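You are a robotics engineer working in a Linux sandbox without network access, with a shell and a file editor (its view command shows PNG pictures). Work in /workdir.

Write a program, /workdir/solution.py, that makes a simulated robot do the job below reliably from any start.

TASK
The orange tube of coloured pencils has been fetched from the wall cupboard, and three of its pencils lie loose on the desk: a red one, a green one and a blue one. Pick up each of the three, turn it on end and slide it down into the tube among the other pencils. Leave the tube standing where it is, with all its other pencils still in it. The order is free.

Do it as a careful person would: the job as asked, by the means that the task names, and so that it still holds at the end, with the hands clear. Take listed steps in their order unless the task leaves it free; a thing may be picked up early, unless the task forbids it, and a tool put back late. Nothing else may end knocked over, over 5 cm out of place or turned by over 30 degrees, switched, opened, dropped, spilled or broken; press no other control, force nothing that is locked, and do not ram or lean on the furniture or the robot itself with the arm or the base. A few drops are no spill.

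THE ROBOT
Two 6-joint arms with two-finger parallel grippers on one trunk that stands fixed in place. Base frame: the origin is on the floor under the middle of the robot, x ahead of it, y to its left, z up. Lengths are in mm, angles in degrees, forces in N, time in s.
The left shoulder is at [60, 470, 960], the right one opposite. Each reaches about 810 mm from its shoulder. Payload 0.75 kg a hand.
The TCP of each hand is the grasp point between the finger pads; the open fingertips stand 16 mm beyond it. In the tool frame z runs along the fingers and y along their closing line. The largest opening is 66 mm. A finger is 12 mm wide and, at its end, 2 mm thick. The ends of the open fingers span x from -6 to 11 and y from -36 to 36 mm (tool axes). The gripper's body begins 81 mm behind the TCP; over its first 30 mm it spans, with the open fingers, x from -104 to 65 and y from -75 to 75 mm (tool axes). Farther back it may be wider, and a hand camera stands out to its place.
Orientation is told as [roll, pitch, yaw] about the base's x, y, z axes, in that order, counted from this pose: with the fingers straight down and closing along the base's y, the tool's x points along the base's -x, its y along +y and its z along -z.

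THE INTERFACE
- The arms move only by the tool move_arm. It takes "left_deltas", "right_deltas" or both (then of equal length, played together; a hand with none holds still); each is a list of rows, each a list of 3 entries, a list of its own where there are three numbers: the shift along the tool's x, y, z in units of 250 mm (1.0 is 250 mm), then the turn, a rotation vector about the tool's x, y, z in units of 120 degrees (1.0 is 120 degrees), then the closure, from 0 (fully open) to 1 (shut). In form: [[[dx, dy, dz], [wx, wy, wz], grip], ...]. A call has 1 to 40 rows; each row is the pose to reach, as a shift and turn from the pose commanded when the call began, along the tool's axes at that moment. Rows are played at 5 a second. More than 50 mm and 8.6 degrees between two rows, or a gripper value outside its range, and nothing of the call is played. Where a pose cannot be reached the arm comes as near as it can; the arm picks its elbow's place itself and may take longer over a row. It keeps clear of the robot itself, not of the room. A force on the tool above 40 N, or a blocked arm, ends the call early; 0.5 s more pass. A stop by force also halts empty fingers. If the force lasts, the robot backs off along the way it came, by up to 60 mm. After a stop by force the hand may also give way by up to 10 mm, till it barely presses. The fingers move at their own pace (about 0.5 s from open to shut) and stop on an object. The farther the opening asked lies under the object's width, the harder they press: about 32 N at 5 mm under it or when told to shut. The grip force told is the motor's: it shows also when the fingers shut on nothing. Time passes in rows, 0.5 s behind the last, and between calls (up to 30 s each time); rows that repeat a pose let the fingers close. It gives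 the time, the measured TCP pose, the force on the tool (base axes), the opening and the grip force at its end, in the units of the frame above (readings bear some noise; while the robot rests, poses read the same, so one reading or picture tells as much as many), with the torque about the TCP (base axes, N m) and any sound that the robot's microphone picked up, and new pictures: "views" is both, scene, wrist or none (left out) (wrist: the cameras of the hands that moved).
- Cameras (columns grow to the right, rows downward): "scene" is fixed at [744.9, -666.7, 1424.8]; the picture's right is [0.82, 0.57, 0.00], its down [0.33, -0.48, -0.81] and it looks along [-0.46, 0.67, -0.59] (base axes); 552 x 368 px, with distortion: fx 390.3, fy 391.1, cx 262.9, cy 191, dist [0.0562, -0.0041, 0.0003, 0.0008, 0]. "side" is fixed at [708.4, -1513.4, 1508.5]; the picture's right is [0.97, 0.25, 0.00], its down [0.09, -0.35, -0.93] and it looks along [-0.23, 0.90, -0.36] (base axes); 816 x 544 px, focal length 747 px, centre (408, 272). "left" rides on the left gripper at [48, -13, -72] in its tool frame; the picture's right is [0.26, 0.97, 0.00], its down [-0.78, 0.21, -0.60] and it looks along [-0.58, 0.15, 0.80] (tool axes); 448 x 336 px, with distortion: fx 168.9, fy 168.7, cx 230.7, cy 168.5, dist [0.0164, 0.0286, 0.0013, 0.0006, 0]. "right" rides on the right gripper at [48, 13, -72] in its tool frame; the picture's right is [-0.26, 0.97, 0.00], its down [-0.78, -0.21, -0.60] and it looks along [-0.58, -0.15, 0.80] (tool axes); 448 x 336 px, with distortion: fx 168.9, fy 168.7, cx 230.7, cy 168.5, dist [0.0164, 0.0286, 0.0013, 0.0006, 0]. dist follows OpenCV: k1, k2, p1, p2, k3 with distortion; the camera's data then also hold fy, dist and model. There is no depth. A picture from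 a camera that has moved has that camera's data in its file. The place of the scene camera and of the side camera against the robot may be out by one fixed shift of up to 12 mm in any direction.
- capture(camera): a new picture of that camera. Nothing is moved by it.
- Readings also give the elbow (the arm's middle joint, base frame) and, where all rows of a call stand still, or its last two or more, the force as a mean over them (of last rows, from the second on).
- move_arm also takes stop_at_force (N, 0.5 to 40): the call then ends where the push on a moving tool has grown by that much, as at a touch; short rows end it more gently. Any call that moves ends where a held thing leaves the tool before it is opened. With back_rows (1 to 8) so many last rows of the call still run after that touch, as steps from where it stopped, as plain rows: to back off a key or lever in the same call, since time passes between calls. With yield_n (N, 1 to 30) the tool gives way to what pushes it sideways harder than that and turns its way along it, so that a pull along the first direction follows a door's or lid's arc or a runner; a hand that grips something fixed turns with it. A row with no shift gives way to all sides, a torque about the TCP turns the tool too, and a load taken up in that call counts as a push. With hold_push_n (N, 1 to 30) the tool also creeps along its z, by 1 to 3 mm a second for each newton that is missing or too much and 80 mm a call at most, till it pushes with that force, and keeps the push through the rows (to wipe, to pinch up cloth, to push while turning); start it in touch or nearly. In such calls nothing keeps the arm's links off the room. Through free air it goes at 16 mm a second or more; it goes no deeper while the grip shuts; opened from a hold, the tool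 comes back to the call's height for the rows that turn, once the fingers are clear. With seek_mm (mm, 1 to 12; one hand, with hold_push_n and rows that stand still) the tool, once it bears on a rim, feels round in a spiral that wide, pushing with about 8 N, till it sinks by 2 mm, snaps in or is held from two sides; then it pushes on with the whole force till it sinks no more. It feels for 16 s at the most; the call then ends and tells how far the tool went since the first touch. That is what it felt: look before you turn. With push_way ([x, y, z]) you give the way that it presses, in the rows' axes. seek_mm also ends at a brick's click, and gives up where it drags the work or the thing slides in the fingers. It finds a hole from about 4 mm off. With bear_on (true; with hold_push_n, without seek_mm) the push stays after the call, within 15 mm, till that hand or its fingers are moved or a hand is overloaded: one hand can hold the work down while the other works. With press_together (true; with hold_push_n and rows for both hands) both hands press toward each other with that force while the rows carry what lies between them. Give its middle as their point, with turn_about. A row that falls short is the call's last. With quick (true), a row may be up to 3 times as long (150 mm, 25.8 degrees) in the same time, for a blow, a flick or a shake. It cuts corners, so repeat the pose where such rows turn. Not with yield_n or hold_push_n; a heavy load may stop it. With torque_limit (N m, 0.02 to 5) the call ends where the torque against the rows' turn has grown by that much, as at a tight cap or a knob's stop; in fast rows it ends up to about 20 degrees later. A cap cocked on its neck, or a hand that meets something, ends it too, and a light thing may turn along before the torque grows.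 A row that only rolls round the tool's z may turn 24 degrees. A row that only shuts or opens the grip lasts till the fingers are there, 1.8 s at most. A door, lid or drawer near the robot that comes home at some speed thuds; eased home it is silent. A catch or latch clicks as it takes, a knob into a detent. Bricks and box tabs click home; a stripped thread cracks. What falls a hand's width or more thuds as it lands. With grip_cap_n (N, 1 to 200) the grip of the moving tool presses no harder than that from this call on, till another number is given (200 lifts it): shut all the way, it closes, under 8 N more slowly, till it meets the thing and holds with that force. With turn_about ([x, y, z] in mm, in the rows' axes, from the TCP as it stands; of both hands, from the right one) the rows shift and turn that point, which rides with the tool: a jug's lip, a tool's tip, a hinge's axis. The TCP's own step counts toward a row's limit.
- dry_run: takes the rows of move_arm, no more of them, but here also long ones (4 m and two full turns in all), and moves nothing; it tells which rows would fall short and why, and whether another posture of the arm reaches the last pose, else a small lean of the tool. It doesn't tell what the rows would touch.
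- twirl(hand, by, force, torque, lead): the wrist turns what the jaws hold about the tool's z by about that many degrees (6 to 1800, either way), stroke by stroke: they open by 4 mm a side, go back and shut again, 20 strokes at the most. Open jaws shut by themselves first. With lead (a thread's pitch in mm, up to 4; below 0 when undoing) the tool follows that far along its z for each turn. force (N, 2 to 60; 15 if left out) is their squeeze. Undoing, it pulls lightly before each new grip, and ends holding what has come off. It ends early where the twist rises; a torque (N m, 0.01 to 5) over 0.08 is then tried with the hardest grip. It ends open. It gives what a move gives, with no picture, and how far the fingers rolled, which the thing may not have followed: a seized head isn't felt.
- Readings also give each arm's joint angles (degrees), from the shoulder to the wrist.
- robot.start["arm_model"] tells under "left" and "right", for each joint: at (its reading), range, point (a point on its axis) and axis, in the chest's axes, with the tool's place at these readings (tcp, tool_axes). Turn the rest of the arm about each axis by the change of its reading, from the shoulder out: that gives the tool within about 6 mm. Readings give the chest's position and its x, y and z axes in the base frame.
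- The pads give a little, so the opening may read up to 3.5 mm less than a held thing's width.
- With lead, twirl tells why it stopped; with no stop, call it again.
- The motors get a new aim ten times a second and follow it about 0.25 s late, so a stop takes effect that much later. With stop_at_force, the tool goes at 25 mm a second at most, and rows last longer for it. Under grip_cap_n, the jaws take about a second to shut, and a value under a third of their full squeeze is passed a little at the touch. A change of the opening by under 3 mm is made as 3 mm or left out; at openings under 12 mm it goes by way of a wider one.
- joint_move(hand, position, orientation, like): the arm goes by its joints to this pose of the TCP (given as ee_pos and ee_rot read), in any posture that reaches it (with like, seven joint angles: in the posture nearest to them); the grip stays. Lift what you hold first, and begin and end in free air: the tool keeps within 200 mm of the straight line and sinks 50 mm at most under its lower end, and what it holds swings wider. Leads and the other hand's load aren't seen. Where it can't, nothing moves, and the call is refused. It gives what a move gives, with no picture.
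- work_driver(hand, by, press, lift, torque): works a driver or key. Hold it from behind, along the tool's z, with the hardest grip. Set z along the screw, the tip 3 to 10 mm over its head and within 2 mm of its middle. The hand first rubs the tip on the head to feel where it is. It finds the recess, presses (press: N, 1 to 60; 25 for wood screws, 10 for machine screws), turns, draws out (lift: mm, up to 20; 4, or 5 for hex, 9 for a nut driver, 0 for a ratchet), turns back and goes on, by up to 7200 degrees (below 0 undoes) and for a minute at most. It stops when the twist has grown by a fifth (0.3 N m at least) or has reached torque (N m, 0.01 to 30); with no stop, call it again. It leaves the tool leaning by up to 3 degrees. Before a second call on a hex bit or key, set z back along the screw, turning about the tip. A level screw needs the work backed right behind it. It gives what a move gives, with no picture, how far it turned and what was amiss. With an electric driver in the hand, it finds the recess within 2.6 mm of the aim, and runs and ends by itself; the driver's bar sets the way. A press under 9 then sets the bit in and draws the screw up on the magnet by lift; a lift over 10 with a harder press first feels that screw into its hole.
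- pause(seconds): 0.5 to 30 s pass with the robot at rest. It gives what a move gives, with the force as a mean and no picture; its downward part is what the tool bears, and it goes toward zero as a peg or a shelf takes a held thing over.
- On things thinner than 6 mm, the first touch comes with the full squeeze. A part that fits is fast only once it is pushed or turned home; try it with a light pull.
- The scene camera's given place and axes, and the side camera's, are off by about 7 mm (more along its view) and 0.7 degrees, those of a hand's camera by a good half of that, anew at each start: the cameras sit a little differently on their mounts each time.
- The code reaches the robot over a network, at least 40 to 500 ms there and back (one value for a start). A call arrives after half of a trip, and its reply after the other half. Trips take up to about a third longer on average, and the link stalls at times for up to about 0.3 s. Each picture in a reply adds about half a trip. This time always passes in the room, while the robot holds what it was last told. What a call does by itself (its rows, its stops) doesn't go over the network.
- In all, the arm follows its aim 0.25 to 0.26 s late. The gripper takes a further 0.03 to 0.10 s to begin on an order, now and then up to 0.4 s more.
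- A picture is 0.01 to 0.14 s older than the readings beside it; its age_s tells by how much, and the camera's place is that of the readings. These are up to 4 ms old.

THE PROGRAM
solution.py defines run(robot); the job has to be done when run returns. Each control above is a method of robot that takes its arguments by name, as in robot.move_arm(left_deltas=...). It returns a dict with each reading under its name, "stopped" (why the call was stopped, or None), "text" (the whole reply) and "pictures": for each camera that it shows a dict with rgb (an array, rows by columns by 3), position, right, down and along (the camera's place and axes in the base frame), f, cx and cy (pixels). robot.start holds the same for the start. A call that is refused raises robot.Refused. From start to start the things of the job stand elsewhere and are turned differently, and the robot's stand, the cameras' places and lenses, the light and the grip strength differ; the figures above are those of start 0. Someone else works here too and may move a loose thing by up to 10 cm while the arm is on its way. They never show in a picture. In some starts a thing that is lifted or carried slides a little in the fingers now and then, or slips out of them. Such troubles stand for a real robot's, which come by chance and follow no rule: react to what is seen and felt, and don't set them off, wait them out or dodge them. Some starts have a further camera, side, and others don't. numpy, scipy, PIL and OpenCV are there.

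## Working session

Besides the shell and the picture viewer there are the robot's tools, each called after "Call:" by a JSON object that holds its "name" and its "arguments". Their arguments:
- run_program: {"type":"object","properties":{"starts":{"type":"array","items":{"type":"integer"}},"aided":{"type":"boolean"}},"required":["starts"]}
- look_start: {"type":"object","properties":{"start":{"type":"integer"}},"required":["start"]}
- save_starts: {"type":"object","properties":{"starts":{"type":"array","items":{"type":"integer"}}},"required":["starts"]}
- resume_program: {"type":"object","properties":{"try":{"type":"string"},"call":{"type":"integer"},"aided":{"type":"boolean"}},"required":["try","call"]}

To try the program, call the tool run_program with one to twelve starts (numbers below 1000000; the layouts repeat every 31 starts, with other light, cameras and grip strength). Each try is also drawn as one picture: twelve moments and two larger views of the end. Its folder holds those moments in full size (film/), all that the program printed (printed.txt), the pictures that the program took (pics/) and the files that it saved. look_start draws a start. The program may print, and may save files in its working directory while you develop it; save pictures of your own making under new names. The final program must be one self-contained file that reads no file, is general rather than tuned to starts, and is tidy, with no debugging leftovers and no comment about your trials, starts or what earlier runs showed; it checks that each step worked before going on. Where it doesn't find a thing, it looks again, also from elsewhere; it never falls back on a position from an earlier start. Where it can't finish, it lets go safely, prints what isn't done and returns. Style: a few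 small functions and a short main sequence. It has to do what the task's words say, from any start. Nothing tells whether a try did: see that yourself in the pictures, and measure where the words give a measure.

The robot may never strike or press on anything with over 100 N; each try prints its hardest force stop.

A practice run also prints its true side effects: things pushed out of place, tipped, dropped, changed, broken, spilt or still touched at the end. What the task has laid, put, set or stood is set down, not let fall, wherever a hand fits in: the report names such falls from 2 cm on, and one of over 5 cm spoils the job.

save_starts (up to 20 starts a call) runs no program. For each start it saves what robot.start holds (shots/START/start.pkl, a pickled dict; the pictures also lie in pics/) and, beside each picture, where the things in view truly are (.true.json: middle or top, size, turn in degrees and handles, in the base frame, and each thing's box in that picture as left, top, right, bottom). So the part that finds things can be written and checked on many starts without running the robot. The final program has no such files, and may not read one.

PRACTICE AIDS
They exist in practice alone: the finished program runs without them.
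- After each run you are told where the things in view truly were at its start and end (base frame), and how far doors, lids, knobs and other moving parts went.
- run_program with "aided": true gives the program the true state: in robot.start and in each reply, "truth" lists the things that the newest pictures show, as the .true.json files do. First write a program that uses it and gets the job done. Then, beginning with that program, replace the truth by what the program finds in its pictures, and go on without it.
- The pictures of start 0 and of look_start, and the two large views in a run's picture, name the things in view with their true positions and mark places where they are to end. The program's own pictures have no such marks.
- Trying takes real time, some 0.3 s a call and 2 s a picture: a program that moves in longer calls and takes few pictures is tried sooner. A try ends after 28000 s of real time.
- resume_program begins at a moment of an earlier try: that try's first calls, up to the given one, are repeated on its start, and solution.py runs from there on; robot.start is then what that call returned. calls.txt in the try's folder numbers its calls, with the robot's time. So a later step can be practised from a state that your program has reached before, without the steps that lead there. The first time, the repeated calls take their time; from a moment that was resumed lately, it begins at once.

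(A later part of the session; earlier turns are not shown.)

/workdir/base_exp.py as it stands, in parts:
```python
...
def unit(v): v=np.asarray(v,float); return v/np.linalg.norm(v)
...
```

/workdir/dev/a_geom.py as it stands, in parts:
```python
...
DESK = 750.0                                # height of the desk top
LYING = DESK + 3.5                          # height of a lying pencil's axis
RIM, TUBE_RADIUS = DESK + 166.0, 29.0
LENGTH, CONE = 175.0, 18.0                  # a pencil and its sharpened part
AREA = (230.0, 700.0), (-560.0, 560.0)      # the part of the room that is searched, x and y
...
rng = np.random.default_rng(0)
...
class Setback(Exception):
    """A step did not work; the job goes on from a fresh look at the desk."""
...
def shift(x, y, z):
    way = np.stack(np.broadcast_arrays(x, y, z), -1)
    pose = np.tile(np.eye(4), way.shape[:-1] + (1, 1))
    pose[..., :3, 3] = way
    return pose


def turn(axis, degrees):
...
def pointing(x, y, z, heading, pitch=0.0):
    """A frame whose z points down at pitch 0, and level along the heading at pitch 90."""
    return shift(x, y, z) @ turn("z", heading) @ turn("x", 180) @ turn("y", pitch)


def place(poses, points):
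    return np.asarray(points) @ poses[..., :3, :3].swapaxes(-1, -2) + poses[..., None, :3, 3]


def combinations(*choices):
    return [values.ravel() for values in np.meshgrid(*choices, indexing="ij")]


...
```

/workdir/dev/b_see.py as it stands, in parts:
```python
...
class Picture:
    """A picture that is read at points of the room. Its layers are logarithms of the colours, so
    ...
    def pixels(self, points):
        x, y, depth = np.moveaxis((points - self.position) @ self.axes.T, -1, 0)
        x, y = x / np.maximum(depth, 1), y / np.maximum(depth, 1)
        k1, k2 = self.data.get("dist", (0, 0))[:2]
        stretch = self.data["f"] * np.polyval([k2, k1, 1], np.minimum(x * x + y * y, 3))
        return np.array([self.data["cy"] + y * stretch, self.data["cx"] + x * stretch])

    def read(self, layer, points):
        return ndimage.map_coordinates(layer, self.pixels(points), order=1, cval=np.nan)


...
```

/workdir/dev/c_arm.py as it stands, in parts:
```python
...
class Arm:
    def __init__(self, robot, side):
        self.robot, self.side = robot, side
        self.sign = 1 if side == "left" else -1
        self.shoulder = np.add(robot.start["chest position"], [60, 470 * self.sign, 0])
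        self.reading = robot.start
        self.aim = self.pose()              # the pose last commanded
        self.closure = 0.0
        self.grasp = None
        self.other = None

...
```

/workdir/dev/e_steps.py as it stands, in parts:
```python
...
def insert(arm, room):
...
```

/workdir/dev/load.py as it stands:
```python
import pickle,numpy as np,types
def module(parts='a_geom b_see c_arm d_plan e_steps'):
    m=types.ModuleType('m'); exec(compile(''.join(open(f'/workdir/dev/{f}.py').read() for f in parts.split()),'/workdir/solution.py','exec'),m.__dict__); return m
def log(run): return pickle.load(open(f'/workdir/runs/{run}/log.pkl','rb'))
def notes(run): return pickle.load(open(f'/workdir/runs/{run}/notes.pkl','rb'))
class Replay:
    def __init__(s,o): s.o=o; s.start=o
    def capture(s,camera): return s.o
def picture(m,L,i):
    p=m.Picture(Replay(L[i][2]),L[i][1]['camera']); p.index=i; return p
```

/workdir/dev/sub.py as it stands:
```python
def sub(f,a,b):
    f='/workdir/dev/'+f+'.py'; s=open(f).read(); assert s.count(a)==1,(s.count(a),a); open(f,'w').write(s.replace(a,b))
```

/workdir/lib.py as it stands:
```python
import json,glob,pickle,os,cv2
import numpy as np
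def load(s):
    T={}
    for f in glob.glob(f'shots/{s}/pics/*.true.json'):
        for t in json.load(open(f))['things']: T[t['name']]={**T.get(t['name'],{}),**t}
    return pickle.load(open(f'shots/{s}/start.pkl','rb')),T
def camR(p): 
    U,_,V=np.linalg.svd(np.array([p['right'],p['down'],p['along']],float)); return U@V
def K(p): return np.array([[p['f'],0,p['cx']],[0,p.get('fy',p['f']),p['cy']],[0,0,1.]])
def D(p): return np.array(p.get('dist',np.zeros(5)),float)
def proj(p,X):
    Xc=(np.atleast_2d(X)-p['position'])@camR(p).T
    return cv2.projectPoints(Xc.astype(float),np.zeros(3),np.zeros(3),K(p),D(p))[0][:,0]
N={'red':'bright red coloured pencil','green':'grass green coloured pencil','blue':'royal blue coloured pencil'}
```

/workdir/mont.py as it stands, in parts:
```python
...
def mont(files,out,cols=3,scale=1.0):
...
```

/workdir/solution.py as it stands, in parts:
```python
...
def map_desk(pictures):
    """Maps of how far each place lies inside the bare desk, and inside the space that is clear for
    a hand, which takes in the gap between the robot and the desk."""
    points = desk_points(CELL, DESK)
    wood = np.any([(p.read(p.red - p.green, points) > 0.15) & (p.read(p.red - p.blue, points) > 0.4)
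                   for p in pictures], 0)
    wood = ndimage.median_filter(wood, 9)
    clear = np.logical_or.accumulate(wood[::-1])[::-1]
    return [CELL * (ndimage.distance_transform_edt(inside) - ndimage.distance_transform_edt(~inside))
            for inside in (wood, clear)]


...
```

Call:
{"name": "resume_program", "arguments": {"try": "009_start2", "call": 98, "aided": true}}

```text
start 2: the program ran to its end; ended at 335 s after 88 calls; force stops 0; side effects: pencil is still touched; picture: runs/011_start2/film.png
truly, at the start (base frame, mm): bright red coloured pencil middle [385.0, 215.0, 753.0], turned 90.0 degrees; pencil tube middle [332.0, 71.0, 833.0], turned -151.0 degrees; grass green coloured pencil middle [435.0, -154.0, 753.0], turned 90.0 degrees; royal blue coloured pencil middle [355.0, -285.0, 753.0], turned 90.0 degrees; bright orange coloured pencil middle [311.0, 73.0, 840.0], turned 176.0 degrees; beige coloured pencil middle [318.0, 87.0, 841.0], turned 131.0 degrees; lemon yellow coloured pencil middle [312.0, 64.0, 839.0], turned -162.0 degrees; dark green coloured pencil middle [321.0, 74.0, 840.0], turned 165.0 degrees; mint coloured pencil middle [326.0, 81.0, 841.0], turned 120.0 degrees; lilac coloured pencil middle [329.0, 60.0, 841.0], turned -105.0 degrees; teal coloured pencil middle [322.0, 52.0, 840.0], turned -117.0 degrees; navy blue coloured pencil middle [322.0, 65.0, 839.0], turned -150.0 degrees; lime green coloured pencil middle [325.0, 91.0, 840.0], turned 108.0 degrees; sky blue coloured pencil middle [334.0, 92.0, 841.0], turned 86.0 degrees; ochre coloured pencil middle [343.0, 68.0, 841.0], turned -15.0 degrees; dark purple coloured pencil middle [339.0, 51.0, 840.0], turned -72.0 degrees
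truly, at the end (base frame, mm): bright red coloured pencil middle [350.0, 62.0, 1057.0], turned -85.0 degrees; pencil tube middle [331.0, 73.0, 833.0], turned -147.0 degrees; grass green coloured pencil middle [321.0, 65.0, 841.0], turned 164.0 degrees; royal blue coloured pencil middle [317.0, 77.0, 842.0], turned 91.0 degrees; dark brown coloured pencil middle [351.0, 66.0, 841.0], turned -12.0 degrees; lilac coloured pencil middle [333.0, 56.0, 841.0], turned -80.0 degrees; peach coloured pencil middle [332.0, 63.0, 840.0], turned 7.0 degrees; teal coloured pencil middle [338.0, 68.0, 840.0], turned -13.0 degrees; black coloured pencil middle [353.0, 75.0, 840.0], turned -8.0 degrees; navy blue coloured pencil middle [325.0, 58.0, 839.0], turned -142.0 degrees; dark purple coloured pencil middle [344.0, 75.0, 840.0], turned -31.0 degrees; grey coloured pencil middle [350.0, 83.0, 841.0], turned 31.0 degrees; light brown coloured pencil middle [327.0, 69.0, 839.0], turned 99.0 degrees; light pink coloured pencil middle [340.0, 81.0, 839.0], turned -86.0 degrees; ochre coloured pencil middle [330.0, 79.0, 841.0], turned 20.0 degrees; lemon yellow coloured pencil middle [311.0, 63.0, 839.0], turned -158.0 degrees
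truly, parts that move: lamp head turns from 0 (shut) to 60 (open) degrees: 0 at the start, 0 to 0 on the way, 0 at the end; fan rotor turns from 0 (shut) to 360 (open) degrees: -0 at the start, -0 to -0 on the way, -0 at the end
probe 0 p [  0.6  -0.1 -70.4] F [1.5, 0.1, 5.5]  tube [332.0, 71.0] 0 -150.0 pen [-1.  0.] 176 878.0 hang 163
probe 1 p [  -1.2    1.3 -149.9] F [-0.1, 1.3, 5.0]  tube [332.0, 71.0] 0 -150.0 pen [-5.  2.] 176 798.0 hang 164
probe 2 p [  2.1  -4.6 -69.3] F [2.3, 0.1, 4.3]  tube [332.0, 71.0] 0 -150.0 pen [ 0. -5.] 176 879.0 hang 163
probe 3 p [  5.    4.  -71.2] F [0.6, 0.7, 6.1]  tube [332.0, 71.0] 0 -151.0 pen [3. 4.] 176 877.0 hang 163
probe 4 p [ -5.6  -0.6 -70.6] F [1.2, -1.0, 5.6]  tube [332.0, 71.0] 0 -151.0 pen [-8. -1.] 176 878.0 hang 163
probe 5 p [   7.9   -5.2 -149.6] F [2.9, -0.4, 4.3]  tube [332.0, 71.0] 0 -151.0 pen [ 4. -4.] 176 798.0 hang 164
probe 6 p [ -0.6   7.5 -69.3] F [1.1, 0.0, 5.2]  tube [332.0, 71.0] 0 -151.0 pen [-3.  7.] 176 879.0 hang 163
probe 7 p [ -2.1  -7.1 -70.2] F [1.5, 0.7, 5.5]  tube [332.0, 71.0] 0 -151.0 pen [-4. -8.] 176 878.0 hang 163
probe 8 p [ 11.2   2.2 -69.5] F [1.8, -0.4, 5.2]  tube [332.0, 71.0] 0 -151.0 pen [9. 1.] 176 879.0 hang 163
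probe 9 p [  -6.8    2.7 -149.7] F [2.4, 1.7, 4.2]  tube [330.0, 71.0] 1 -150.0 pen [-8.  3.] 176 798.0 hang 164
probe 10 p [  5.9  -9.7 -70.4] F [1.1, 0.1, 5.6]  tube [331.0, 73.0] 0 -149.0 pen [  5. -13.] 176 878.0 hang 163
probe 11 p [  4.9   9.5 -70.3] F [1.4, 0.0, 5.7]  tube [331.0, 73.0] 1 -149.0 pen [3. 7.] 176 878.0 hang 163
probe 12 p [ -8.2  -4.3 -69.8] F [2.1, 0.2, 5.0]  tube [331.0, 73.0] 0 -149.0 pen [-9. -7.] 176 879.0 hang 163
probe 13 p [  11.9   -5.1 -148.5] F [2.0, -0.7, 5.2]  tube [331.0, 73.0] 0 -149.0 pen [ 9. -7.] 176 799.0 hang 164
probe 14 p [ -4.3   9.6 -70. ] F [1.9, -0.6, 5.3]  tube [331.0, 73.0] 0 -149.0 pen [-6.  7.] 176 878.0 hang 164
probe 15 p [ -1.6 -12.6 -69.3] F [2.1, 0.9, 4.7]  tube [331.0, 73.0] 0 -149.0 pen [ -3. -15.] 176 879.0 hang 163
probe 16 p [ 12.5   5.7 -70.7] F [1.3, -0.6, 4.9]  tube [331.0, 73.0] 0 -148.0 pen [11.  3.] 176 878.0 hang 163
probe 17 p [ -11.1    1.4 -149.7] F [1.8, -0.8, 4.3]  tube [328.0, 72.0] 2 -149.0 pen [-11.   1.] 176 799.0 hang 163
probe 18 p [ 10.4 -11.7 -70.3] F [2.0, 0.5, 5.7]  tube [330.0, 73.0] 0 -149.0 pen [ 11. -14.] 176 878.0 hang 163
probe 19 p [  4.2  13.1 -69.9] F [2.4, 0.6, 5.1]  tube [330.0, 73.0] 0 -149.0 pen [3. 7.] 177 878.0 hang 164
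probe 20 p [ -8.7 -10.5 -69.3] F [2.1, 0.7, 5.4]  tube [330.0, 73.0] 0 -148.0 pen [-11. -17.] 177 879.0 hang 163
probe 21 p [  18.    -2.5 -150. ] F [2.5, 0.0, 5.1]  tube [330.0, 74.0] 1 -147.0 pen [15. -9.] 177 798.0 hang 164
```

```bash
cd /workdir && cat > dev/data.py <<'E'
import sys,glob,os; sys.path[:0]=['/workdir','/workdir/dev']
from load import *
import lib
np.set_printoptions(precision=2,suppress=True,linewidth=200)
NAMES={**lib.N,'tube':'pencil tube'}
def start_pic(m,s,cam):
    st,T=lib.load(s); p=m.Picture(Replay(st),cam); p.tag=f's{s}{cam}'; p.cam=cam
    return p,{k:T.get(n) for k,n in NAMES.items()}
def cases(m,run,name,limit=99):
    L=log(run); n=0
    for nm,idx,extra,val,T in notes(run):
        if nm==name and n<limit:
            n+=1; ps=[picture(m,L,i) for i in idx]
            for p in ps: p.cam=L[p.index][1]['camera']; p.tag=f'{run}:{p.index}{p.cam[0]}'
            yield ps,extra,val,T
def runs(*pat): return sorted(os.path.basename(r) for p in pat for r in glob.glob(f'/workdir/runs/{p}*') if os.path.exists(r+'/notes.pkl'))
E
python - <<'E'
import sys; sys.path.insert(0,'dev')
from data import *
m=module()
def scores(p): return dict(red=p.red-p.green-0.6*(p.green-p.blue),green=p.green-np.maximum(p.red,p.blue),blue=p.blue-np.maximum(p.red,p.green))
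def stat(p,T):
    out=[]
    for c,S in scores(p).items():
        x,y,_=T[c]['centre']; P=np.stack(np.broadcast_arrays(x+np.arange(-60,60.)[None],y+np.arange(-30,50.,4)[:,None],753.5),-1)
        v=p.read(S,P); out+= [np.nanmedian(np.nanmax(v,1)),np.nanmedian(v)]
    return np.array(out)
import warnings; warnings.simplefilter('ignore')
A=np.array([stat(*start_pic(m,s,'scene')) for s in range(40)])
print(np.percentile(A,[0,5,20,50,80,100],axis=0)); print(np.percentile(A[:,::2]-A[:,1::2],[0,5,20,50],axis=0))
for r in runs('009'):
    for ps,e,v,T in cases(m,r,'find_tube',1):
        for p in ps[1:]: print(p.tag,stat(p,T))
E
```

```text
[[ 0.53  0.05  0.15 -0.43  0.14 -0.97]
 [ 0.54  0.06  0.28 -0.41  0.16 -0.94]
 [ 0.61  0.06  0.31 -0.39  0.19 -0.89]
 [ 0.68  0.08  0.33 -0.36  0.26 -0.84]
 [ 0.79  0.1   0.41 -0.32  0.31 -0.75]
 [ 1.15  0.12  0.48 -0.14  0.39 -0.57]]
[[0.46 0.4  0.72]
 [0.48 0.48 0.75]
 [0.53 0.63 0.98]
 [0.59 0.71 1.12]]
009_start2:4l [ 0.83  0.08  0.18 -0.36  0.32 -0.87]
009_start2:5r [ 0.12  0.02  0.38 -0.36  0.42 -0.84]
009_start23:4l [ 0.79  0.07  0.23 -0.33 -0.25 -0.8 ]
009_start23:5r [ 0.67  0.09  0.21 -0.39  0.4  -0.89]
009_start5:4l [ 0.84  0.07  0.29 -0.31  0.39 -0.73]
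009_start5:5r [ 0.57  0.07  0.22 -0.34  0.44 -0.78]
009_start8:4l [ 0.78  0.1   0.18 -0.38  0.24 -0.89]
009_start8:5r [ 0.68  0.09  0.27 -0.38  0.36 -0.92]
```

```bash
cd /workdir && python -W ignore - <<'E'
import sys; sys.path.insert(0,'dev')
from data import *
import cv2; from mont import mont
m=module(); ims=[]
def add(p,T,h):
    c=p.pixels(np.array(T['tube']['centre'])+[0,0,30]).astype(int)
    rgb=np.pad(p.data['rgb'],((100,100),(100,100),(0,0)))[c[0]+100-h:c[0]+100+h,c[1]+100-h:c[1]+100+h]
    t=np.log(cv2.GaussianBlur(rgb.astype(np.float32),(0,0),.7)+5); o=np.minimum(t[...,1]-t[...,2],2.5*(t[...,0]-t[...,1]))
    f=lambda a: cv2.resize(a,(160,160),interpolation=cv2.INTER_NEAREST)
    ims.append(np.hstack([f((255*(rgb[...,::-1]/255.)**.7).astype(np.uint8)),f(cv2.applyColorMap(np.clip(o*160,0,255).astype(np.uint8),cv2.COLORMAP_JET))]))
for s in (0,2,5,8,9,11,18,20,23,28,33,36,15,19,27): add(*start_pic(m,s,'scene'),40)
for r in runs('009'):
    for ps,e,v,T in cases(m,r,'find_tube',1):
        for p in ps[1:]: add(p,T,40)
    for ps,e,v,T in cases(m,r,'measure_held',1):
        for p in ps: add(p,T,80)
mont(ims,'v/a.png',5)
E
```

```text
(no output)
```

View /workdir/v/a.png

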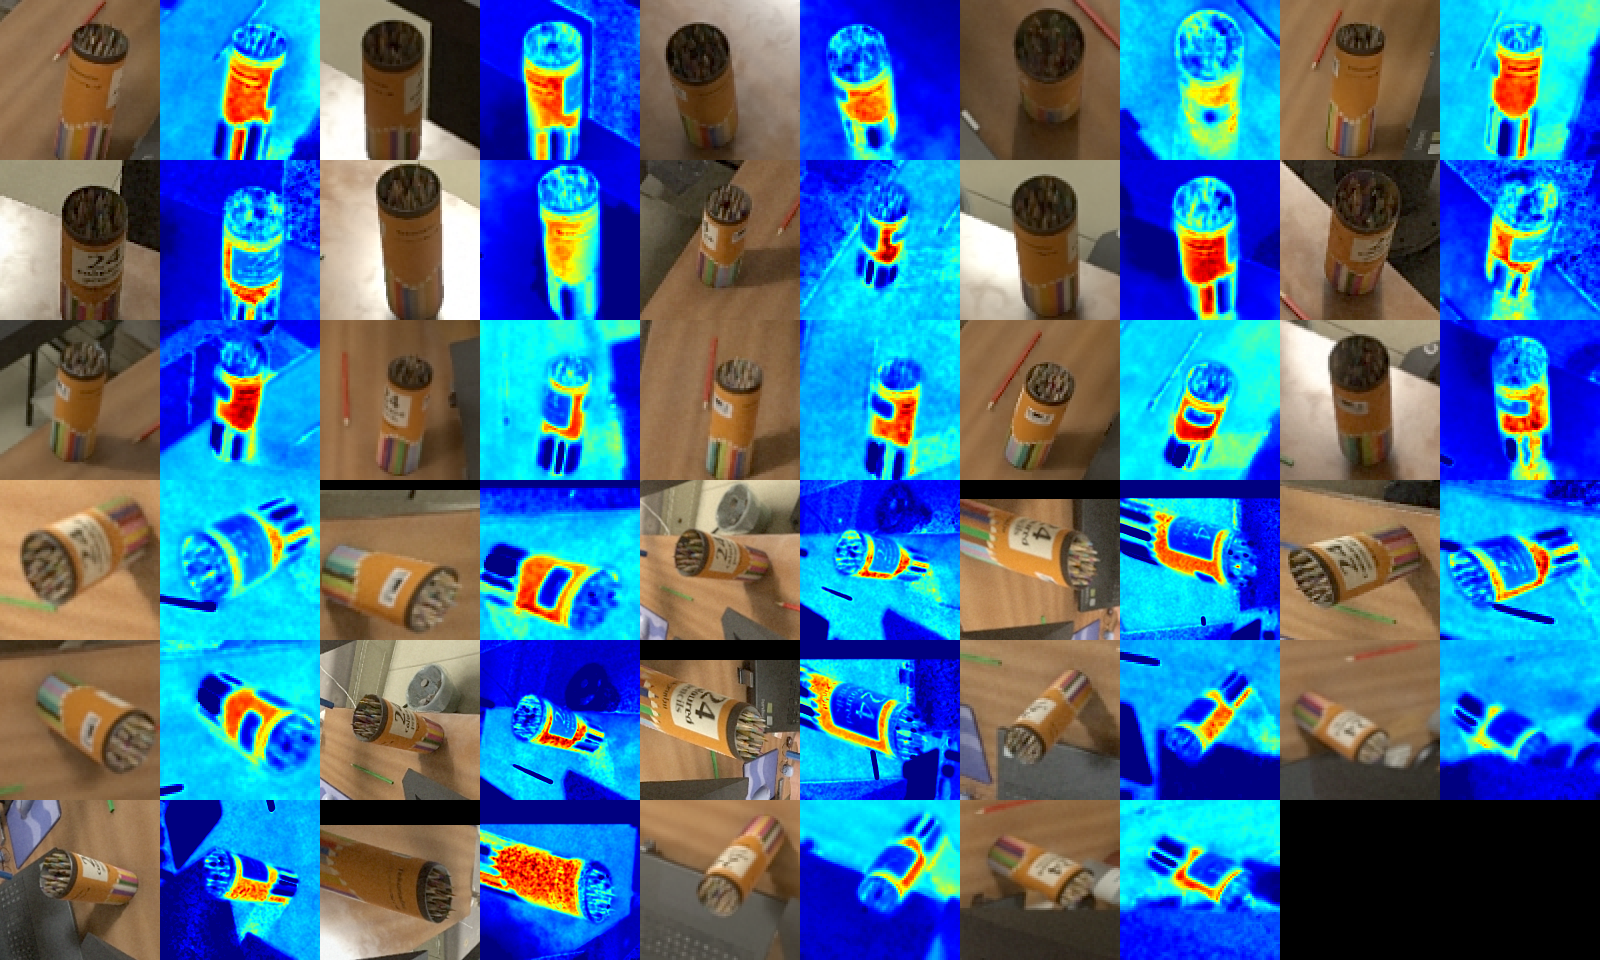

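```bash
cd /workdir && cat > dev/b_see.py <<'E'
# ---------------------------------------------------------------- seeing

FINGERS = np.array([[(0, 112), (182, 110), (186, 142), (88, 336), (0, 336)],   # in the left picture
                    [(276, 136), (448, 220), (448, 336), (316, 336), (274, 165)]])
CELL = 5.0


class Picture:
    """A picture that is read at points of the room. It holds logarithms of red, green and blue,
    whose differences hardly depend on the light. What is hidden reads as NaN."""

    def __init__(self, robot, camera):
        self.data = data = robot.capture(camera=camera)["pictures"][camera]
        self.position = np.array(data["position"], float)
        self.axes = Rotation.from_matrix([data["right"], data["down"], data["along"]]).as_matrix()
        self.tones = np.log(cv2.GaussianBlur(np.float32(data["rgb"]), (0, 0), 0.6) + 6)
        if camera != "scene":
            for finger in FINGERS:
                self.hide(finger if camera == "left" else [448, 0] + finger * [-1, 1])

    def hide(self, pixels):
        hidden = np.zeros(self.tones.shape[:2], np.uint8)
        cv2.fillConvexPoly(hidden, cv2.convexHull(np.int32(np.clip(pixels, -9999, 9999))), 1)
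        self.tones[hidden > 0] = np.nan

    def hide_tube(self, tube):
        """Pencils are printed on the tube."""
        heading, z = combinations(np.radians(np.arange(0, 360, 30)), np.linspace(DESK, RIM, 6))
        points = np.c_[tube + (TUBE_RADIUS + 8) * np.c_[np.cos(heading), np.sin(heading)], z]
        points = points[(points - self.position) @ self.axes[2] > 20]
        if len(points):
            self.hide(self.pixels(points))

    def pixels(self, points):
        x, y, depth = np.moveaxis((points - self.position) @ self.axes.T, -1, 0)
        x, y = x / np.maximum(depth, 1), y / np.maximum(depth, 1)
        k1, k2 = self.data.get("dist", (0, 0))[:2]
        stretch = self.data["f"] * np.polyval([k2, k1, 1], np.minimum(x * x + y * y, 3))
        return np.stack([self.data["cx"] + x * stretch, self.data["cy"] + y * stretch], -1)

    def read(self, points):
        """The tones at a table of points."""
        return cv2.remap(self.tones, np.float32(self.pixels(points)), None, cv2.INTER_LINEAR,
                         borderValue=(np.nan,) * 3)


def tint(tones, colour):
    """How much the tones show of a colour."""
    r, g, b = np.moveaxis(tones, -1, 0)
    if colour == "orange":
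        return np.minimum(g - b, 2.5 * (r - g))
    if colour == "red":
        return np.maximum(r - g - 0.6 * np.abs(g - b), 0.2)
    return np.maximum(g - np.maximum(r, b) if colour == "green" else b - np.maximum(r, g), -0.05)


def ramp(values, low, high):
    return np.clip((values - low) / (high - low), 0, 1)


def table(xs, ys, z=0.0):
    return np.stack(np.broadcast_arrays(np.asarray(xs, float)[:, None], ys, z), -1)


def map_desk(pictures):
    """Maps of how far each place lies inside the bare desk, and inside the space that is clear for
    a hand, which takes in the gap between the robot and the desk."""
    points = table(np.arange(*AREA[0], CELL), np.arange(*AREA[1], CELL), DESK)
    wood = np.any([tint(picture.read(points), "orange") > 0.3 for picture in pictures], 0)
    wood = ndimage.grey_opening(ndimage.median_filter(np.uint8(wood), 9), 9) > 0
    clear = np.logical_or.accumulate(wood[::-1])[::-1]
    return [CELL * (ndimage.distance_transform_edt(inside) - ndimage.distance_transform_edt(~inside))
            for inside in (wood, clear)]


def read_map(desk_map, points):
    cells = (points[..., :2] - [AREA[0][0], AREA[1][0]]) / CELL
    return ndimage.map_coordinates(desk_map, np.moveaxis(cells, -1, 0), order=1, mode="nearest")


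def facing(picture, x, y, z):
    """An upright frame whose x points toward the camera."""
    return shift(x, y, z) @ turn("z", angle(picture.position[1] - y, picture.position[0] - x))


def tube_likeness(picture, frames):
    """How well the tube fits with its mouth at each frame: a dark collar over orange, and edges."""
    def tones(radius, headings, depths):
        heading, depth = combinations(np.radians(headings), depths)
        return picture.read(place(frames, np.c_[radius * np.cos(heading), radius * np.sin(heading), -depth]))

    def orange(*where):
        return ramp(tint(tones(*where), "orange"), 0.7, 1.1)

    front, sides, depths = np.linspace(-64, 64, 7), [-86, 86], np.linspace(3, 155, 14)
    clues = [orange(TUBE_RADIUS, front, [13, 74]), 0.5 * orange(TUBE_RADIUS, front, [30, 52]),
             -orange(TUBE_RADIUS + 5, sides, [15, 35, 55, 75]),
             ramp((tones(TUBE_RADIUS, front, [12]) - tones(TUBE_RADIUS, front, [4]))[..., 0], 0, 0.9),
             1.5 * ramp(norm(tones(TUBE_RADIUS - 2, sides, depths)
                             - tones(TUBE_RADIUS + 2, sides, depths), axis=-1), 0, 0.7)]
    return sum(np.nan_to_num(clue).mean(-1) for clue in clues)


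def find_tube(picture):
    """The frame of the tube's mouth as this picture has it (z along the tube), or None."""
    frames = facing(picture, *combinations(np.arange(*AREA[0], CELL), np.arange(*AREA[1], CELL), RIM))
    band = tint(picture.read(place(frames, [(25, -15, -74), (25, 15, -74), (29, 0, -13)])), "orange")
    frames = frames[np.argsort(np.nansum(band, 1))[-2000:]]
    likeness = tube_likeness(picture, frames)
    for spread in 1.0, 0.7, 0.5, 0.3, 0.15:
        frames = np.repeat(frames[np.argsort(likeness)[-12:]], 30, 0)
        depth, y, z, roll = spread * rng.normal(0, [0.04, 2, 2, 2.5], (len(frames), 4)).T
        ray = frames[:, :3, 3] - picture.position
        frames = shift(*depth * ray.T) @ frames @ shift(0, y, z) @ turn("x", roll)
        likeness = tube_likeness(picture, frames)
    picture.likeness = likeness.max()
    return frames[likeness.argmax()] if likeness.max() > 1.7 else None


def trace_pencil(picture, colour, frame):
    """Follows a stripe of paint along the frame's x. Gives how much is painted, the frame set on
    the stripe, and for each end its x and how like a sharpened point it looks (NaN if hidden)."""
    along, across = np.arange(-220.0, 221), np.arange(-15.0, 16)
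    for _ in range(3):
        tones = picture.read(place(frame, table(along, across)))
        paint = tint(tones, colour)
        ridge = np.maximum(paint[:, 9:-9] - np.fmax(paint[:, :-18], paint[:, 18:]), 0)
        total = np.cumsum(np.nan_to_num(ramp(ridge[:, 3:-3].max(1), 0.04, 0.24) - 0.5, nan=-0.1))
        last = np.argmax(total - np.minimum.accumulate(total))
        first = np.argmin(total[:last + 1])
        if last - first < 30 or first < 14 or last > len(along) - 15:
            return 0.0, frame, []
        weight = np.nan_to_num(ridge[first:last]) ** 2 + 1e-9
        slope, offset = np.polyfit(along[first:last], weight @ across[9:-9] / weight.sum(1), 1,
                                   w=ramp(weight.max(1), 0, 0.05))
        frame = frame @ shift(0, offset, 0) @ turn("z", angle(slope, 1))
    ends = []
    for index, way in (first, -1), (last, 1):
        pale = tones[index + way * np.arange(3, 11)] @ [-1, 2, 0]
        ends.append((along[index], np.mean(pale[:, 13:18].max(1) - pale[:, [7, 8, 22, 23]].max(1))))
    return 2 * (total[last] - total[first]) - 3 * max(last - first - 200, 0), frame, ends


def find_stripes(picture, colour, plane, xs, ys):
    """Traces the likeliest stripes of a colour in a part of a plane."""
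    points = table(np.arange(*xs, 2), np.arange(*ys, 2))
    paint = np.nan_to_num(tint(picture.read(place(plane, points)), colour), nan=tint(np.zeros(3), colour))
    thin = cv2.morphologyEx(paint, cv2.MORPH_TOPHAT, np.ones((9, 9), np.uint8)) > 0.12
    lines = cv2.HoughLinesP(np.uint8(thin), 1, np.pi / 120, 18, minLineLength=20, maxLineGap=3)
    ends = [] if lines is None else [(points[b, a], points[d, c]) for a, b, c, d in lines[:, 0]]
    ends.sort(key=lambda pair: -norm(pair[1] - pair[0]))
    stripes = [trace_pencil(picture, colour, plane @ shift(*(a + b) / 2) @ turn("z", angle(*(b - a)[1::-1])))
               for a, b in ends[:16]]
    return [stripe for stripe in stripes if stripe[0] > 55]


def find_pencil(pictures, colour, near=None):
    """The pose of a lying pencil, x toward its point, or None. The end that is nearer to the
    camera tells its place."""
    found = []
    for picture in pictures:
        for length, frame, ends in find_stripes(picture, colour, shift(0, 0, LYING), *AREA):
            (back, front), sharp = np.transpose(ends)
            sharper = np.diff(np.nan_to_num(np.clip(sharp, 0, 0.5), nan=0.15))[0]
            distance = norm(place(frame, table([back, front], [0.0])[:, 0]) - picture.position, axis=1)
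            painted = LENGTH - CONE
            middle = [back + painted / 2, front - painted / 2][np.argmin(distance + 1000 * np.isnan(sharp))]
            pose = frame @ pointing(middle, 0, 0, 0 if sharper > 0 else 180) @ shift(CONE / 2, 0, 0)
            score = min(length, painted) + 100 * abs(sharper)
            if near is not None:
                score -= 0.5 * norm(pose[:3, 3] - near[:3, 3])
            found.append((score, pose, length, sharp, picture))
    score, pose, *picture.info = max(found, key=lambda entry: entry[0], default=(0, None))
    picture.score = score
    return pose if score > (110 if near is None else 70) else None


def sight_held(picture, colour):
    """Where the tube stands and, counted from its mouth: the camera, the way from it to the point
    of a pencil held over the tube, and the way in which that pencil seems to rise."""
    mouth = find_tube(picture)
    if mouth is None:
        raise Setback("the tube is not where it was")
    plane = mouth @ turn("y", -90)
    stripes = [stripe for stripe in find_stripes(picture, colour, plane, (0, 220), (-130, 130))
               if abs(stripe[1][2, 0]) > 0.7]
    if not stripes:
        raise Setback(f"the {colour} pencil is not seen over the tube")
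    _, frame, ends = max(stripes, key=lambda stripe: stripe[0] - abs((inv(plane) @ stripe[1])[1, 3]) / 2)
    level = shift(*-mouth[:3, 3]) @ facing(picture, *mouth[:3, 3]) @ inv(mouth)
    low, high = sorted(place(level @ frame, [(x, 0, 0) for x, _ in ends]), key=lambda end: end[2])
    camera, rise = place(level, [picture.position])[0], unit(high - low)
    return mouth[:2, 3], camera, unit(low - CONE * rise - camera), rise


def measure_held(pictures, colour):
    """From two side views: the tube's place, and the held pencil's point, counted from the middle
    of the tube's mouth, and its upward direction."""
    tubes, cameras, rays, rises = map(np.array, zip(*(sight_held(p, colour) for p in pictures)))
    across = np.eye(3) - rays[:, :, None] * rays[:, None]
    point = np.linalg.solve(across.sum(0), np.einsum("nij,nj->i", across, cameras))
    up = np.cross(*np.cross(rays, rises))
    return tubes.mean(0), point, unit(up * up[2])


E
python - <<'E'
import sys; sys.path.insert(0,'dev')
from sub import sub
sub('a_geom','def angle(','''def unit(vector):
    return vector / norm(vector)


def angle(''')
E
cat > dev/t_see.py <<'E'
from data import *
import time
m=module(); what=sys.argv[1]
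def tube_xy(p,F):
    r=F[:3,3]-p.position; return (p.position+r*(916-p.position[2])/r[2])[:2]
def pen(p,c,T,near=None):
    P=m.find_pencil([p],c,near)
    if P is None: return f'{c[0]} --{p.score:.0f}'
    e=P[:2,3]-T[c]['centre'][:2]
    return f'{c[0]} {e[0]:.0f},{e[1]:.0f} h{m.angle(P[1,0],P[0,0]):.0f} L{p.info[0]:.0f} {np.sort(p.info[1])[0]:.2f}/{np.sort(p.info[1])[1]:.2f}'
def one(p,T):
    F=m.find_tube(p); s=f'{p.tag} {p.likeness:.1f} '
    if F is not None: s+=str((tube_xy(p,F)-T['tube']['centre'][:2]).round().astype(int))+f' z{F[2,3]-916:.0f}'
    p.hide_tube(tube_xy(p,F) if F is not None else np.array(T['tube']['centre'][:2]))
    print(s,*[' | '+pen(p,c,T) for c in m.COLOURS])
t=time.time()
if what=='start':
    for s in range(40): one(*start_pic(m,s,'scene'))
if what=='survey':
    for r in runs(*sys.argv[3:]):
        for ps,e,v,T in cases(m,r,'find_tube',int(sys.argv[2])):
            for p in ps: one(p,T)
print(time.time()-t)
E
python -W ignore dev/t_see.py start; python -W ignore dev/t_see.py survey 1 009
```

```text
s0scene 3.1 [10  6] z-33  | r --74  | g 9,9 h-90 L153 0.07/0.68  | b 8,5 h-90 L151 -0.18/0.58
s1scene 2.8 [0 3] z-16  | r -1,6 h-91 L143 -0.24/nan  | g -5,11 h-91 L149 0.10/0.55  | b -6,11 h-91 L149 -0.03/0.62
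s2scene 3.0 [ 6 -7] z-53  | r 1,-10 h-89 L122 -0.50/-0.18  | g 3,-12 h-90 L142 -0.15/0.22  | b --95
s3scene 2.6 [-5 17] z12  | r -6,20 h-90 L111 0.49/nan  | g -7,16 h-90 L153 0.03/0.60  | b -9,16 h-90 L153 -0.01/0.50
s4scene 2.9 [-4 -2] z-15  | r -5,6 h-90 L135 -0.21/0.12  | g -2,6 h-90 L144 0.19/0.54  | b -2,4 h-90 L137 0.04/0.66
s5scene 2.7 [ 10 -15] z-28  | r 9,-16 h-90 L155 -0.14/0.30  | g 8,-22 h-90 L153 -0.13/0.51  | b 7,-26 h-90 L153 -0.28/0.43
s6scene 1.8 [  7 -23] z-82  | r 7,-24 h-90 L140 -0.25/nan  | g 8,-11 h-90 L148 0.09/0.54  | b 9,-12 h-90 L148 -0.12/0.65
s7scene 3.4 [-2 -8] z-39  | r -6,-8 h-90 L116 -0.60/-0.47  | g -6,-12 h-90 L131 0.43/nan  | b -7,-20 h-90 L132 -0.33/0.29
s8scene 2.0 [-14  -7] z-21  | r -17,-8 h-90 L156 -0.15/0.41  | g -16,-13 h-90 L151 -0.10/0.45  | b -16,-18 h-90 L130 -0.25/0.43
s9scene 3.4 [-8 11] z-50  | r -14,28 h-89 L86 -0.23/0.35  | g -9,22 h-89 L148 0.20/0.69  | b -9,18 h-90 L148 -0.01/0.85
s10scene 3.4 [-12  20] z9  | r -13,31 h-90 L152 -0.18/0.31  | g -8,19 h-90 L152 0.12/0.80  | b -9,16 h-90 L150 -0.09/0.66
s11scene 2.7 [ 3 11] z-1  | r 2,10 h-91 L155 -0.16/0.36  | g -2,-8 h-91 L106 -0.20/0.21  | b -4,7 h-91 L92 -0.31/0.39
s12scene 2.4 [ 1 32] z29  | r 3,48 h-90 L97 -0.24/nan  | g 3,25 h-90 L155 0.13/0.30  | b 0,19 h-90 L158 -0.03/0.62
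s13scene 3.3 [13 17] z-49  | r 12,11 h-90 L152 -0.13/0.05  | g 10,20 h-90 L146 0.53/nan  | b 11,-15 h-90 L81 0.12/0.46
s14scene 3.2 [-11  -4] z-30  | r -13,1 h-90 L157 -0.10/0.47  | g -12,-3 h-90 L154 0.06/0.54  | b -15,-5 h-90 L152 0.00/0.13
s15scene 3.1 [19 -6] z-8  | r --71  | g 17,3 h-91 L148 0.12/0.49  | b 16,3 h-91 L149 -0.02/0.52
s16scene 3.1 [-3 -3] z-12  | r -2,4 h-90 L151 -0.16/0.40  | g -0,2 h-90 L148 0.04/0.66  | b -0,4 h-90 L135 -0.15/0.71
s17scene 2.8 [  9 -16] z12  | r 12,-10 h-90 L150 -0.21/0.35  | g 10,-11 h-90 L144 0.22/0.52  | b 9,-11 h-90 L150 -0.02/0.92
s18scene 3.0 [-16  -1] z-65  | r -19,9 h-90 L130 -0.48/-0.17  | g -20,-10 h-91 L143 -0.22/0.35  | b --64
s19scene 3.1 [  3 -10] z-64  | r 2,-3 h-90 L150 -0.16/0.51  | g 2,2 h-90 L147 0.09/0.36  | b 2,4 h-90 L145 -0.06/0.74
s20scene 2.2 [-8 20] z-57  | r -8,29 h-90 L155 -0.11/0.54  | g -9,25 h-90 L149 0.12/0.29  | b -11,23 h-90 L150 -0.05/0.65
s21scene 2.7 [-12 -16] z24  | r -13,-16 h-90 L145 -0.22/0.45  | g -13,-9 h-90 L144 0.22/0.42  | b -13,-10 h-90 L113 -0.05/0.76
s22scene 2.9 [-7 -9] z-88  | r -8,2 h-90 L150 -0.21/0.42  | g -6,3 h-90 L148 0.12/0.59  | b -5,2 h-90 L142 -0.18/0.73
s23scene 3.0 [-8  2] z-26  | r -6,3 h-91 L157 -0.13/0.53  | g -10,-3 h-91 L149 -0.09/0.34  | b -12,-5 h-91 L88 -0.15/0.37
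s24scene 3.1 [ -5 -20] z-61  | r -10,-18 h-90 L151 -0.16/0.58  | g -11,-15 h-90 L150 0.05/0.70  | b -11,-9 h-90 L120 -0.05/0.28
s25scene 2.3 [-3 17] z16  | r -6,31 h-90 L160 -0.19/nan  | g -5,15 h-90 L154 0.08/0.78  | b -7,14 h-90 L154 -0.03/0.70
s26scene 2.8 [14  5] z-63  | r 12,18 h-90 L152 -0.19/0.42  | g 13,15 h-90 L148 0.16/0.74  | b 13,13 h-90 L121 -0.19/0.70
s27scene 2.9 [-7 -7] z-29  | r -12,-3 h-90 L157 -0.14/0.49  | g --107  | b --0
s28scene 2.6 [-13 -10] z-6  | r -12,-10 h-91 L157 -0.08/0.39  | g -13,-19 h-90 L154 -0.20/0.53  | b -16,-29 h-90 L105 -0.28/0.52
s29scene 2.6 [-2 17] z28  | r -1,32 h-90 L104 -0.21/nan  | g -2,17 h-90 L153 0.09/0.42  | b -4,15 h-90 L153 -0.01/0.60
s30scene 2.8 [ -1 -22] z-13  | r 1,-12 h-90 L142 -0.23/0.22  | g 1,-13 h-90 L145 0.10/0.49  | b -0,-15 h-90 L119 -0.33/0.76
s31scene 3.2 [-12   6] z6  | r --105  | g -12,6 h-90 L153 0.11/0.51  | b -13,4 h-90 L114 -0.20/0.63
s32scene 2.8 [-8  3] z-34  | r -10,12 h-90 L124 -0.23/nan  | g -9,11 h-90 L149 0.13/0.60  | b -9,10 h-90 L149 -0.11/0.69
s33scene 2.9 [-15  11] z-28  | r -15,20 h-90 L156 -0.18/-0.01  | g -13,8 h-90 L153 0.06/0.46  | b -15,7 h-90 L149 -0.26/0.46
s34scene 2.1 [-23  -8] z-45  | r -26,4 h-89 L144 -0.28/0.28  | g -20,5 h-89 L145 0.04/0.60  | b -17,7 h-89 L147 -0.03/0.66
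s35scene 2.6 [ 2 19] z-28  | r 4,24 h-90 L108 -0.52/0.16  | g 6,15 h-90 L148 0.22/0.45  | b 5,10 h-90 L145 -0.14/0.55
s36scene 2.2 [7 3] z50  | r 5,9 h-91 L151 -0.23/0.48  | g 3,5 h-90 L149 0.20/0.68  | b 1,5 h-91 L145 -0.17/0.77
s37scene 1.7 [ 3 -7] z-111  | r 1,-4 h-90 L155 -0.15/nan  | g 1,-3 h-90 L148 0.07/0.59  | b 0,-5 h-90 L149 -0.06/0.73
s38scene 2.2 [ 0 -2] z-72  | r 1,2 h-91 L152 -0.13/0.61  | g -3,7 h-90 L150 0.06/0.66  | b -3,10 h-91 L149 -0.05/0.49
s39scene 2.8 [-18  13] z20  | r -20,12 h-89 L132 0.38/nan  | g -12,0 h-89 L154 0.05/0.54  | b -12,-4 h-89 L140 -0.02/0.44
6.963159084320068
009_start2:3s 3.0 [ 7 -7] z-52  | r 1,-10 h-89 L125 -0.41/-0.17  | g 3,-10 h-90 L146 -0.14/0.39  | b 4,-14 h-90 L129 -0.27/0.04
009_start2:4l 1.9 [-1 -5] z8  | r -14,-8 h-88 L154 -0.20/0.38  | g --0  | b 2,-18 h-88 L143 -0.27/0.34
009_start2:5r 3.1 [28  5] z-10  | r --0  | g 18,2 h-93 L149 0.12/0.49  | b 10,3 h-93 L156 -0.05/0.75
009_start23:3s 3.0 [-8  2] z-22  | r -6,4 h-91 L157 -0.17/0.47  | g -10,-4 h-91 L148 -0.09/0.24  | b -12,-23 h-91 L97 0.02/0.39
009_start23:4l 2.6 [ 10 -29] z9  | r 16,-20 h-90 L161 -0.25/0.41  | g --98  | b --95
009_start23:5r 2.8 [ 9 22] z-28  | r 21,75 h-92 L162 -0.14/nan  | g 9,30 h-92 L129 0.18/0.50  | b 3,26 h-92 L152 -0.04/0.66
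009_start5:3s 2.7 [ 10 -14] z-47  | r 9,-16 h-90 L155 -0.13/0.28  | g 8,-21 h-90 L153 -0.07/0.46  | b 7,-24 h-90 L154 -0.16/0.37
009_start5:4l 2.2 [4 3] z6  | r -6,-2 h-87 L156 -0.16/0.45  | g 16,-13 h-87 L137 -0.12/0.35  | b 23,-19 h-87 L153 -0.35/0.17
009_start5:5r 1.0   | r 23,-11 h-92 L143 -0.20/0.23  | g 10,-3 h-92 L127 0.17/0.38  | b 7,-2 h-92 L149 -0.05/0.57
009_start8:3s 2.1 [-14  -7] z-20  | r -17,-8 h-90 L156 -0.15/0.32  | g -15,-12 h-90 L152 -0.09/0.40  | b -15,-15 h-90 L145 -0.21/0.42
009_start8:4l 2.0 [-16  14] z7  | r -14,19 h-92 L151 -0.17/0.40  | g --0  | b -29,42 h-92 L123 -0.20/0.17
009_start8:5r 2.2 [-8 14] z10  | r -7,16 h-90 L156 -0.19/0.32  | g -4,14 h-90 L144 0.15/0.41  | b -3,10 h-90 L151 -0.02/0.58
1.8556900024414062
```

```bash
cd /workdir && python - <<'E'
import sys; sys.path.insert(0,'dev')
from sub import sub
sub('b_see','''        pale = tones[index + way * np.arange(3, 11)] @ [-1, 2, 0]
        ends.append((along[index], np.mean(pale[:, 13:18].max(1) - pale[:, [7, 8, 22, 23]].max(1))))
''','''        past = tones[index + way * np.arange(3, 11), :, 1:]
        paler = past[:, 13:18] - past[:, [7, 8, 22, 23]].max(1, keepdims=True)
        ends.append((along[index], paler.min(2).max(1).mean()))
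''')
sub('b_see','np.clip(sharp, 0, 0.5), nan=0.15)','np.clip(sharp, -0.1, 0.4), nan=0.1)')
sub('b_see','''    return sum(np.nan_to_num(clue).mean(-1) for clue in clues)
''','''    unlikely = ((frames[:, 2, 3] - RIM) / 80) ** 2 + (frames[:, 2, 1] / 0.3) ** 2
    return sum(np.nan_to_num(clue).mean(-1) for clue in clues) - unlikely
''')
sub('t_see','print(time.time()-t)','''if what=='near':
    for r in runs(*sys.argv[3:]):
        n=0
        for ps,(c,tube,near),v,T in cases(m,r,'find_pencil'):
            if near is None or n>=int(sys.argv[2]): continue
            n+=1; ps[0].hide_tube(tube); print(ps[0].tag,round(ps[0].position[2]),pen(ps[0],c,T,near),round(ps[0].score))
if what=='held':
    for r in runs(*sys.argv[3:]):
        for ps,e,v,T in cases(m,r,'measure_held',int(sys.argv[2])):
            c=e[1]; P=T[c]
            try: tube,point,up=m.measure_held(ps,c)
            except m.Setback as x: print(ps[0].tag,x,[getattr(p,'likeness',0) for p in ps]); continue
            if e[2]: point=point+up*18
            mid=point+up*87.5; tr=np.subtract(P['centre'],T['tube']['centre'])-[0,0,83]
            print(ps[0].tag,c,'like',np.array([p.likeness for p in ps]),'tube',(tube-T['tube']['centre'][:2]).round(),'pt',point.round(1),'mid err',(mid-tr).round(1),'tilt',np.degrees(up[:2]).round(1),min(P['tilt'],180-P['tilt']))
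print(time.time()-t)''')
E
python -W ignore dev/t_see.py start | awk '{print}' | grep -e '--' -e 'h9' -e 'h8' -e ' 1\.[0-9] ' | cut -c1-170; python -W ignore dev/t_see.py near 6 009;  python -W ignore dev/t_see.py held 7 009
```

```text
s0scene 3.0 [10  8] z-9  | r --79  | g 9,8 h-90 L153 -0.09/0.50  | b 8,5 h-90 L151 -0.24/0.41
s2scene 3.0 [ 4 -8] z-11  | r 1,-10 h-89 L122 -0.55/-0.16  | g 3,-12 h-90 L142 -0.24/0.13  | b --90
s6scene 1.7   | r 7,-24 h-90 L134 -0.18/nan  | g 8,-11 h-90 L148 -0.01/0.40  | b 9,-12 h-90 L148 -0.16/0.50
s8scene 1.9 [-14  -8] z-5  | r -17,-8 h-90 L156 -0.15/0.34  | g -16,-13 h-90 L151 -0.21/0.30  | b -16,-18 h-90 L130 -0.31/0.27
s15scene 3.1 [19 -5] z0  | r --76  | g 17,2 h-91 L148 -0.09/0.30  | b 16,3 h-91 L149 -0.07/0.39
s18scene 2.9 [-18  -3] z-8  | r -19,9 h-90 L130 -0.32/-0.16  | g -20,-10 h-91 L143 -0.30/0.25  | b --64
s27scene 2.8 [-9 -8] z-5  | r -12,-3 h-90 L157 -0.14/0.39  | g -12,-32 h-90 L79 -0.15/0.31  | b --0
s31scene 3.2 [-12   6] z4  | r --110  | g -12,7 h-90 L153 -0.04/0.36  | b -13,4 h-90 L114 -0.41/0.45
s37scene 1.6   | r 1,-4 h-90 L147 -0.10/nan  | g 1,-3 h-90 L148 -0.04/0.41  | b 0,-5 h-90 L149 -0.12/0.55
009_start2:7r 1064 b 10,10 h-93 L155 -0.07/0.45 195
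009_start2:9r 867 b 4,9 h-92 L162 -0.00/0.59 192
009_start2:35r 1059 g 10,13 h-93 L155 -0.02/0.50 189
009_start2:37r 870 g 5,11 h-93 L162 0.01/0.45 191
009_start2:83l 1069 r -7,-2 h-87 L153 -0.15/0.21 180
009_start2:85l 873 r 2,-0 h-87 L154 -0.13/0.28 190
009_start23:7r 1065 b 5,18 h-92 L158 -0.07/0.47 195
009_start23:9r 855 b 8,6 h-93 L165 -0.07/0.21 180
009_start23:35r 1060 g 3,18 h-92 L158 -0.01/0.56 189
009_start23:37r 868 g 5,8 h-92 L171 0.01/0.54 191
009_start23:63l 1065 r 5,-7 h-91 L154 -0.07/0.47 197
009_start23:65l 871 r 2,-2 h-91 L147 -0.13/0.62 196
009_start5:7r 1064 b 10,4 h-92 L150 -0.05/0.46 190
009_start5:9r 877 b 4,4 h-91 L149 -0.04/0.60 190
009_start5:301l 984 r 6,-1 h-87 L157 -0.19/0.35 199
009_start5:310r 1070 g 11,4 h-92 L149 -0.05/0.44 188
009_start5:312r 887 g 5,5 h-91 L148 -0.02/0.52 186
009_start5:323r 1071 g 11,5 h-92 L149 -0.04/0.43 187
009_start8:7l 1065 r -8,21 h-92 L151 -0.11/0.40 189
009_start8:9l 830 r -11,4 h-94 L158 -0.41/0.17 179
009_start8:21l 1063 r -9,17 h-88 L153 -0.13/0.40 193
009_start8:23l 829 r -3,-9 h-88 L128 -0.15/nan 144
009_start8:34l 1063 r -9,19 h-89 L152 -0.15/0.34 186
009_start8:36l 831 r -4,-9 h-88 L132 -0.14/nan 147
1.9269161224365234
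009_start2:17l blue like [2.76 2.9 ] tube [ 6. -9.] pt [ 8.2 -3.  63.4] mid err [ 0.  -4.9  3.8] tilt [-1.4 -1.9] 2
009_start2:21l blue like [2.84 2.81] tube [16. -4.] pt [ 3.6  3.9 40.1] mid err [ 2.  -1.4  6.5] tilt [-1.  -2.8] 3
009_start2:45l green like [2.86 2.91] tube [ 7. -9.] pt [ 6.3 -1.3 65.7] mid err [ 0.  -2.8  5.1] tilt [-2.2 -1.6] 3
009_start2:49l green like [2.93 2.81] tube [ 7. -4.] pt [ 3.5  3.7 36.1] mid err [-1.4  0.   4.5] tilt [-2.6 -1.7] 3
009_start2:55l green like [2.85 2.93] tube [ 6. -4.] pt [ 2.9  2.2 28.4] mid err [ 0.3 -2.8  1.8] tilt [-1.7 -1.3] 2
009_start2:59l green like [2.95 2.81] tube [ 6. -9.] pt [-1.8  6.  35.2] mid err [ 0.  -0.5  3.6] tilt [-1.4 -0.9] 2
009_start2:65l green like [2.8  2.96] tube [ 9. -3.] pt [-3.9  5.5 36.2] mid err [-0.7 -3.   2.6] tilt [-1.2 -1.7] 2
009_start23:17l blue like [3.13 2.87] tube [ 2. -9.] pt [-2.5 -6.2 50.1] mid err [ 0.8 -0.8  2.4] tilt [-1.1  3.5] 4
009_start23:21l blue like [2.82 3.09] tube [ 1. -9.] pt [ 0.6 -3.9 36.1] mid err [-0.5  0.1  2.4] tilt [-1.4  3.2] 3
009_start23:45l green like [3.12 2.79] tube [  2. -10.] pt [ -1.4 -10.5  52.4] mid err [ 0.1 -3.   2.7] tilt [-2.3  3.6] 5
009_start23:49l green like [2.82 3.11] tube [  1. -10.] pt [ 3.7 -7.1 34.7] mid err [-0.2 -0.6  1.8] tilt [-2.6  4.3] 5
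009_start23:73r red like [3.27 3.02] tube [3. 7.] pt [-5.3 -1.  63.8] mid err [0.6 3.1 4.2] tilt [0.6 2. ] 1
009_start23:77r red like [2.98 3.31] tube [4. 5.] pt [-0.4 -3.  37.6] mid err [1.9 3.5 3. ] tilt [0.8 3. ] 1
009_start23:83r red like [3.32 3.03] tube [4. 9.] pt [-1.2 -1.6 29.2] mid err [-3.2  1.4  3.7] tilt [-0.   0.7] 1
009_start5:17l blue like [2.94 3.66] tube [-5. -6.] pt [ 9.3  7.5 63.5] mid err [-0.7  2.4  6.9] tilt [-2.  -2.7] 3
009_start5:21l blue like [3.71 2.97] tube [-4. -3.] pt [ 4.2  4.6 31.5] mid err [-2.6  1.4  4.9] tilt [-2.5 -2.1] 3
009_start5:27l blue like [2.99 3.74] tube [ 1. -7.] pt [ 5.   4.9 27.2] mid err [-0.1 -1.   4.6] tilt [-1.4 -3.2] 3
009_start5:31l blue like [3.7  2.99] tube [ 0. -9.] pt [-2.7  6.6 41.8] mid err [-0.3 -3.7  8.1] tilt [-1.7 -3.4] 3
009_start5:37l blue like [2.96 3.71] tube [-0. -7.] pt [-6.8 10.6 42.8] mid err [-1.3  2.3  7.2] tilt [-1.6 -2.2] 3
009_start5:41l blue like [3.72 2.95] tube [-3. -3.] pt [ 5.4 -3.9 44.9] mid err [ 2.9 -2.2 12.3] tilt [-1.6 -2.8] 3
009_start5:47l blue like [3.03 3.67] tube [-4. -4.] pt [ 5.1 -3.3 46.3] mid err [ 1.9 -0.8  8.7] tilt [-1.5 -2.3] 3
4.308081388473511
```

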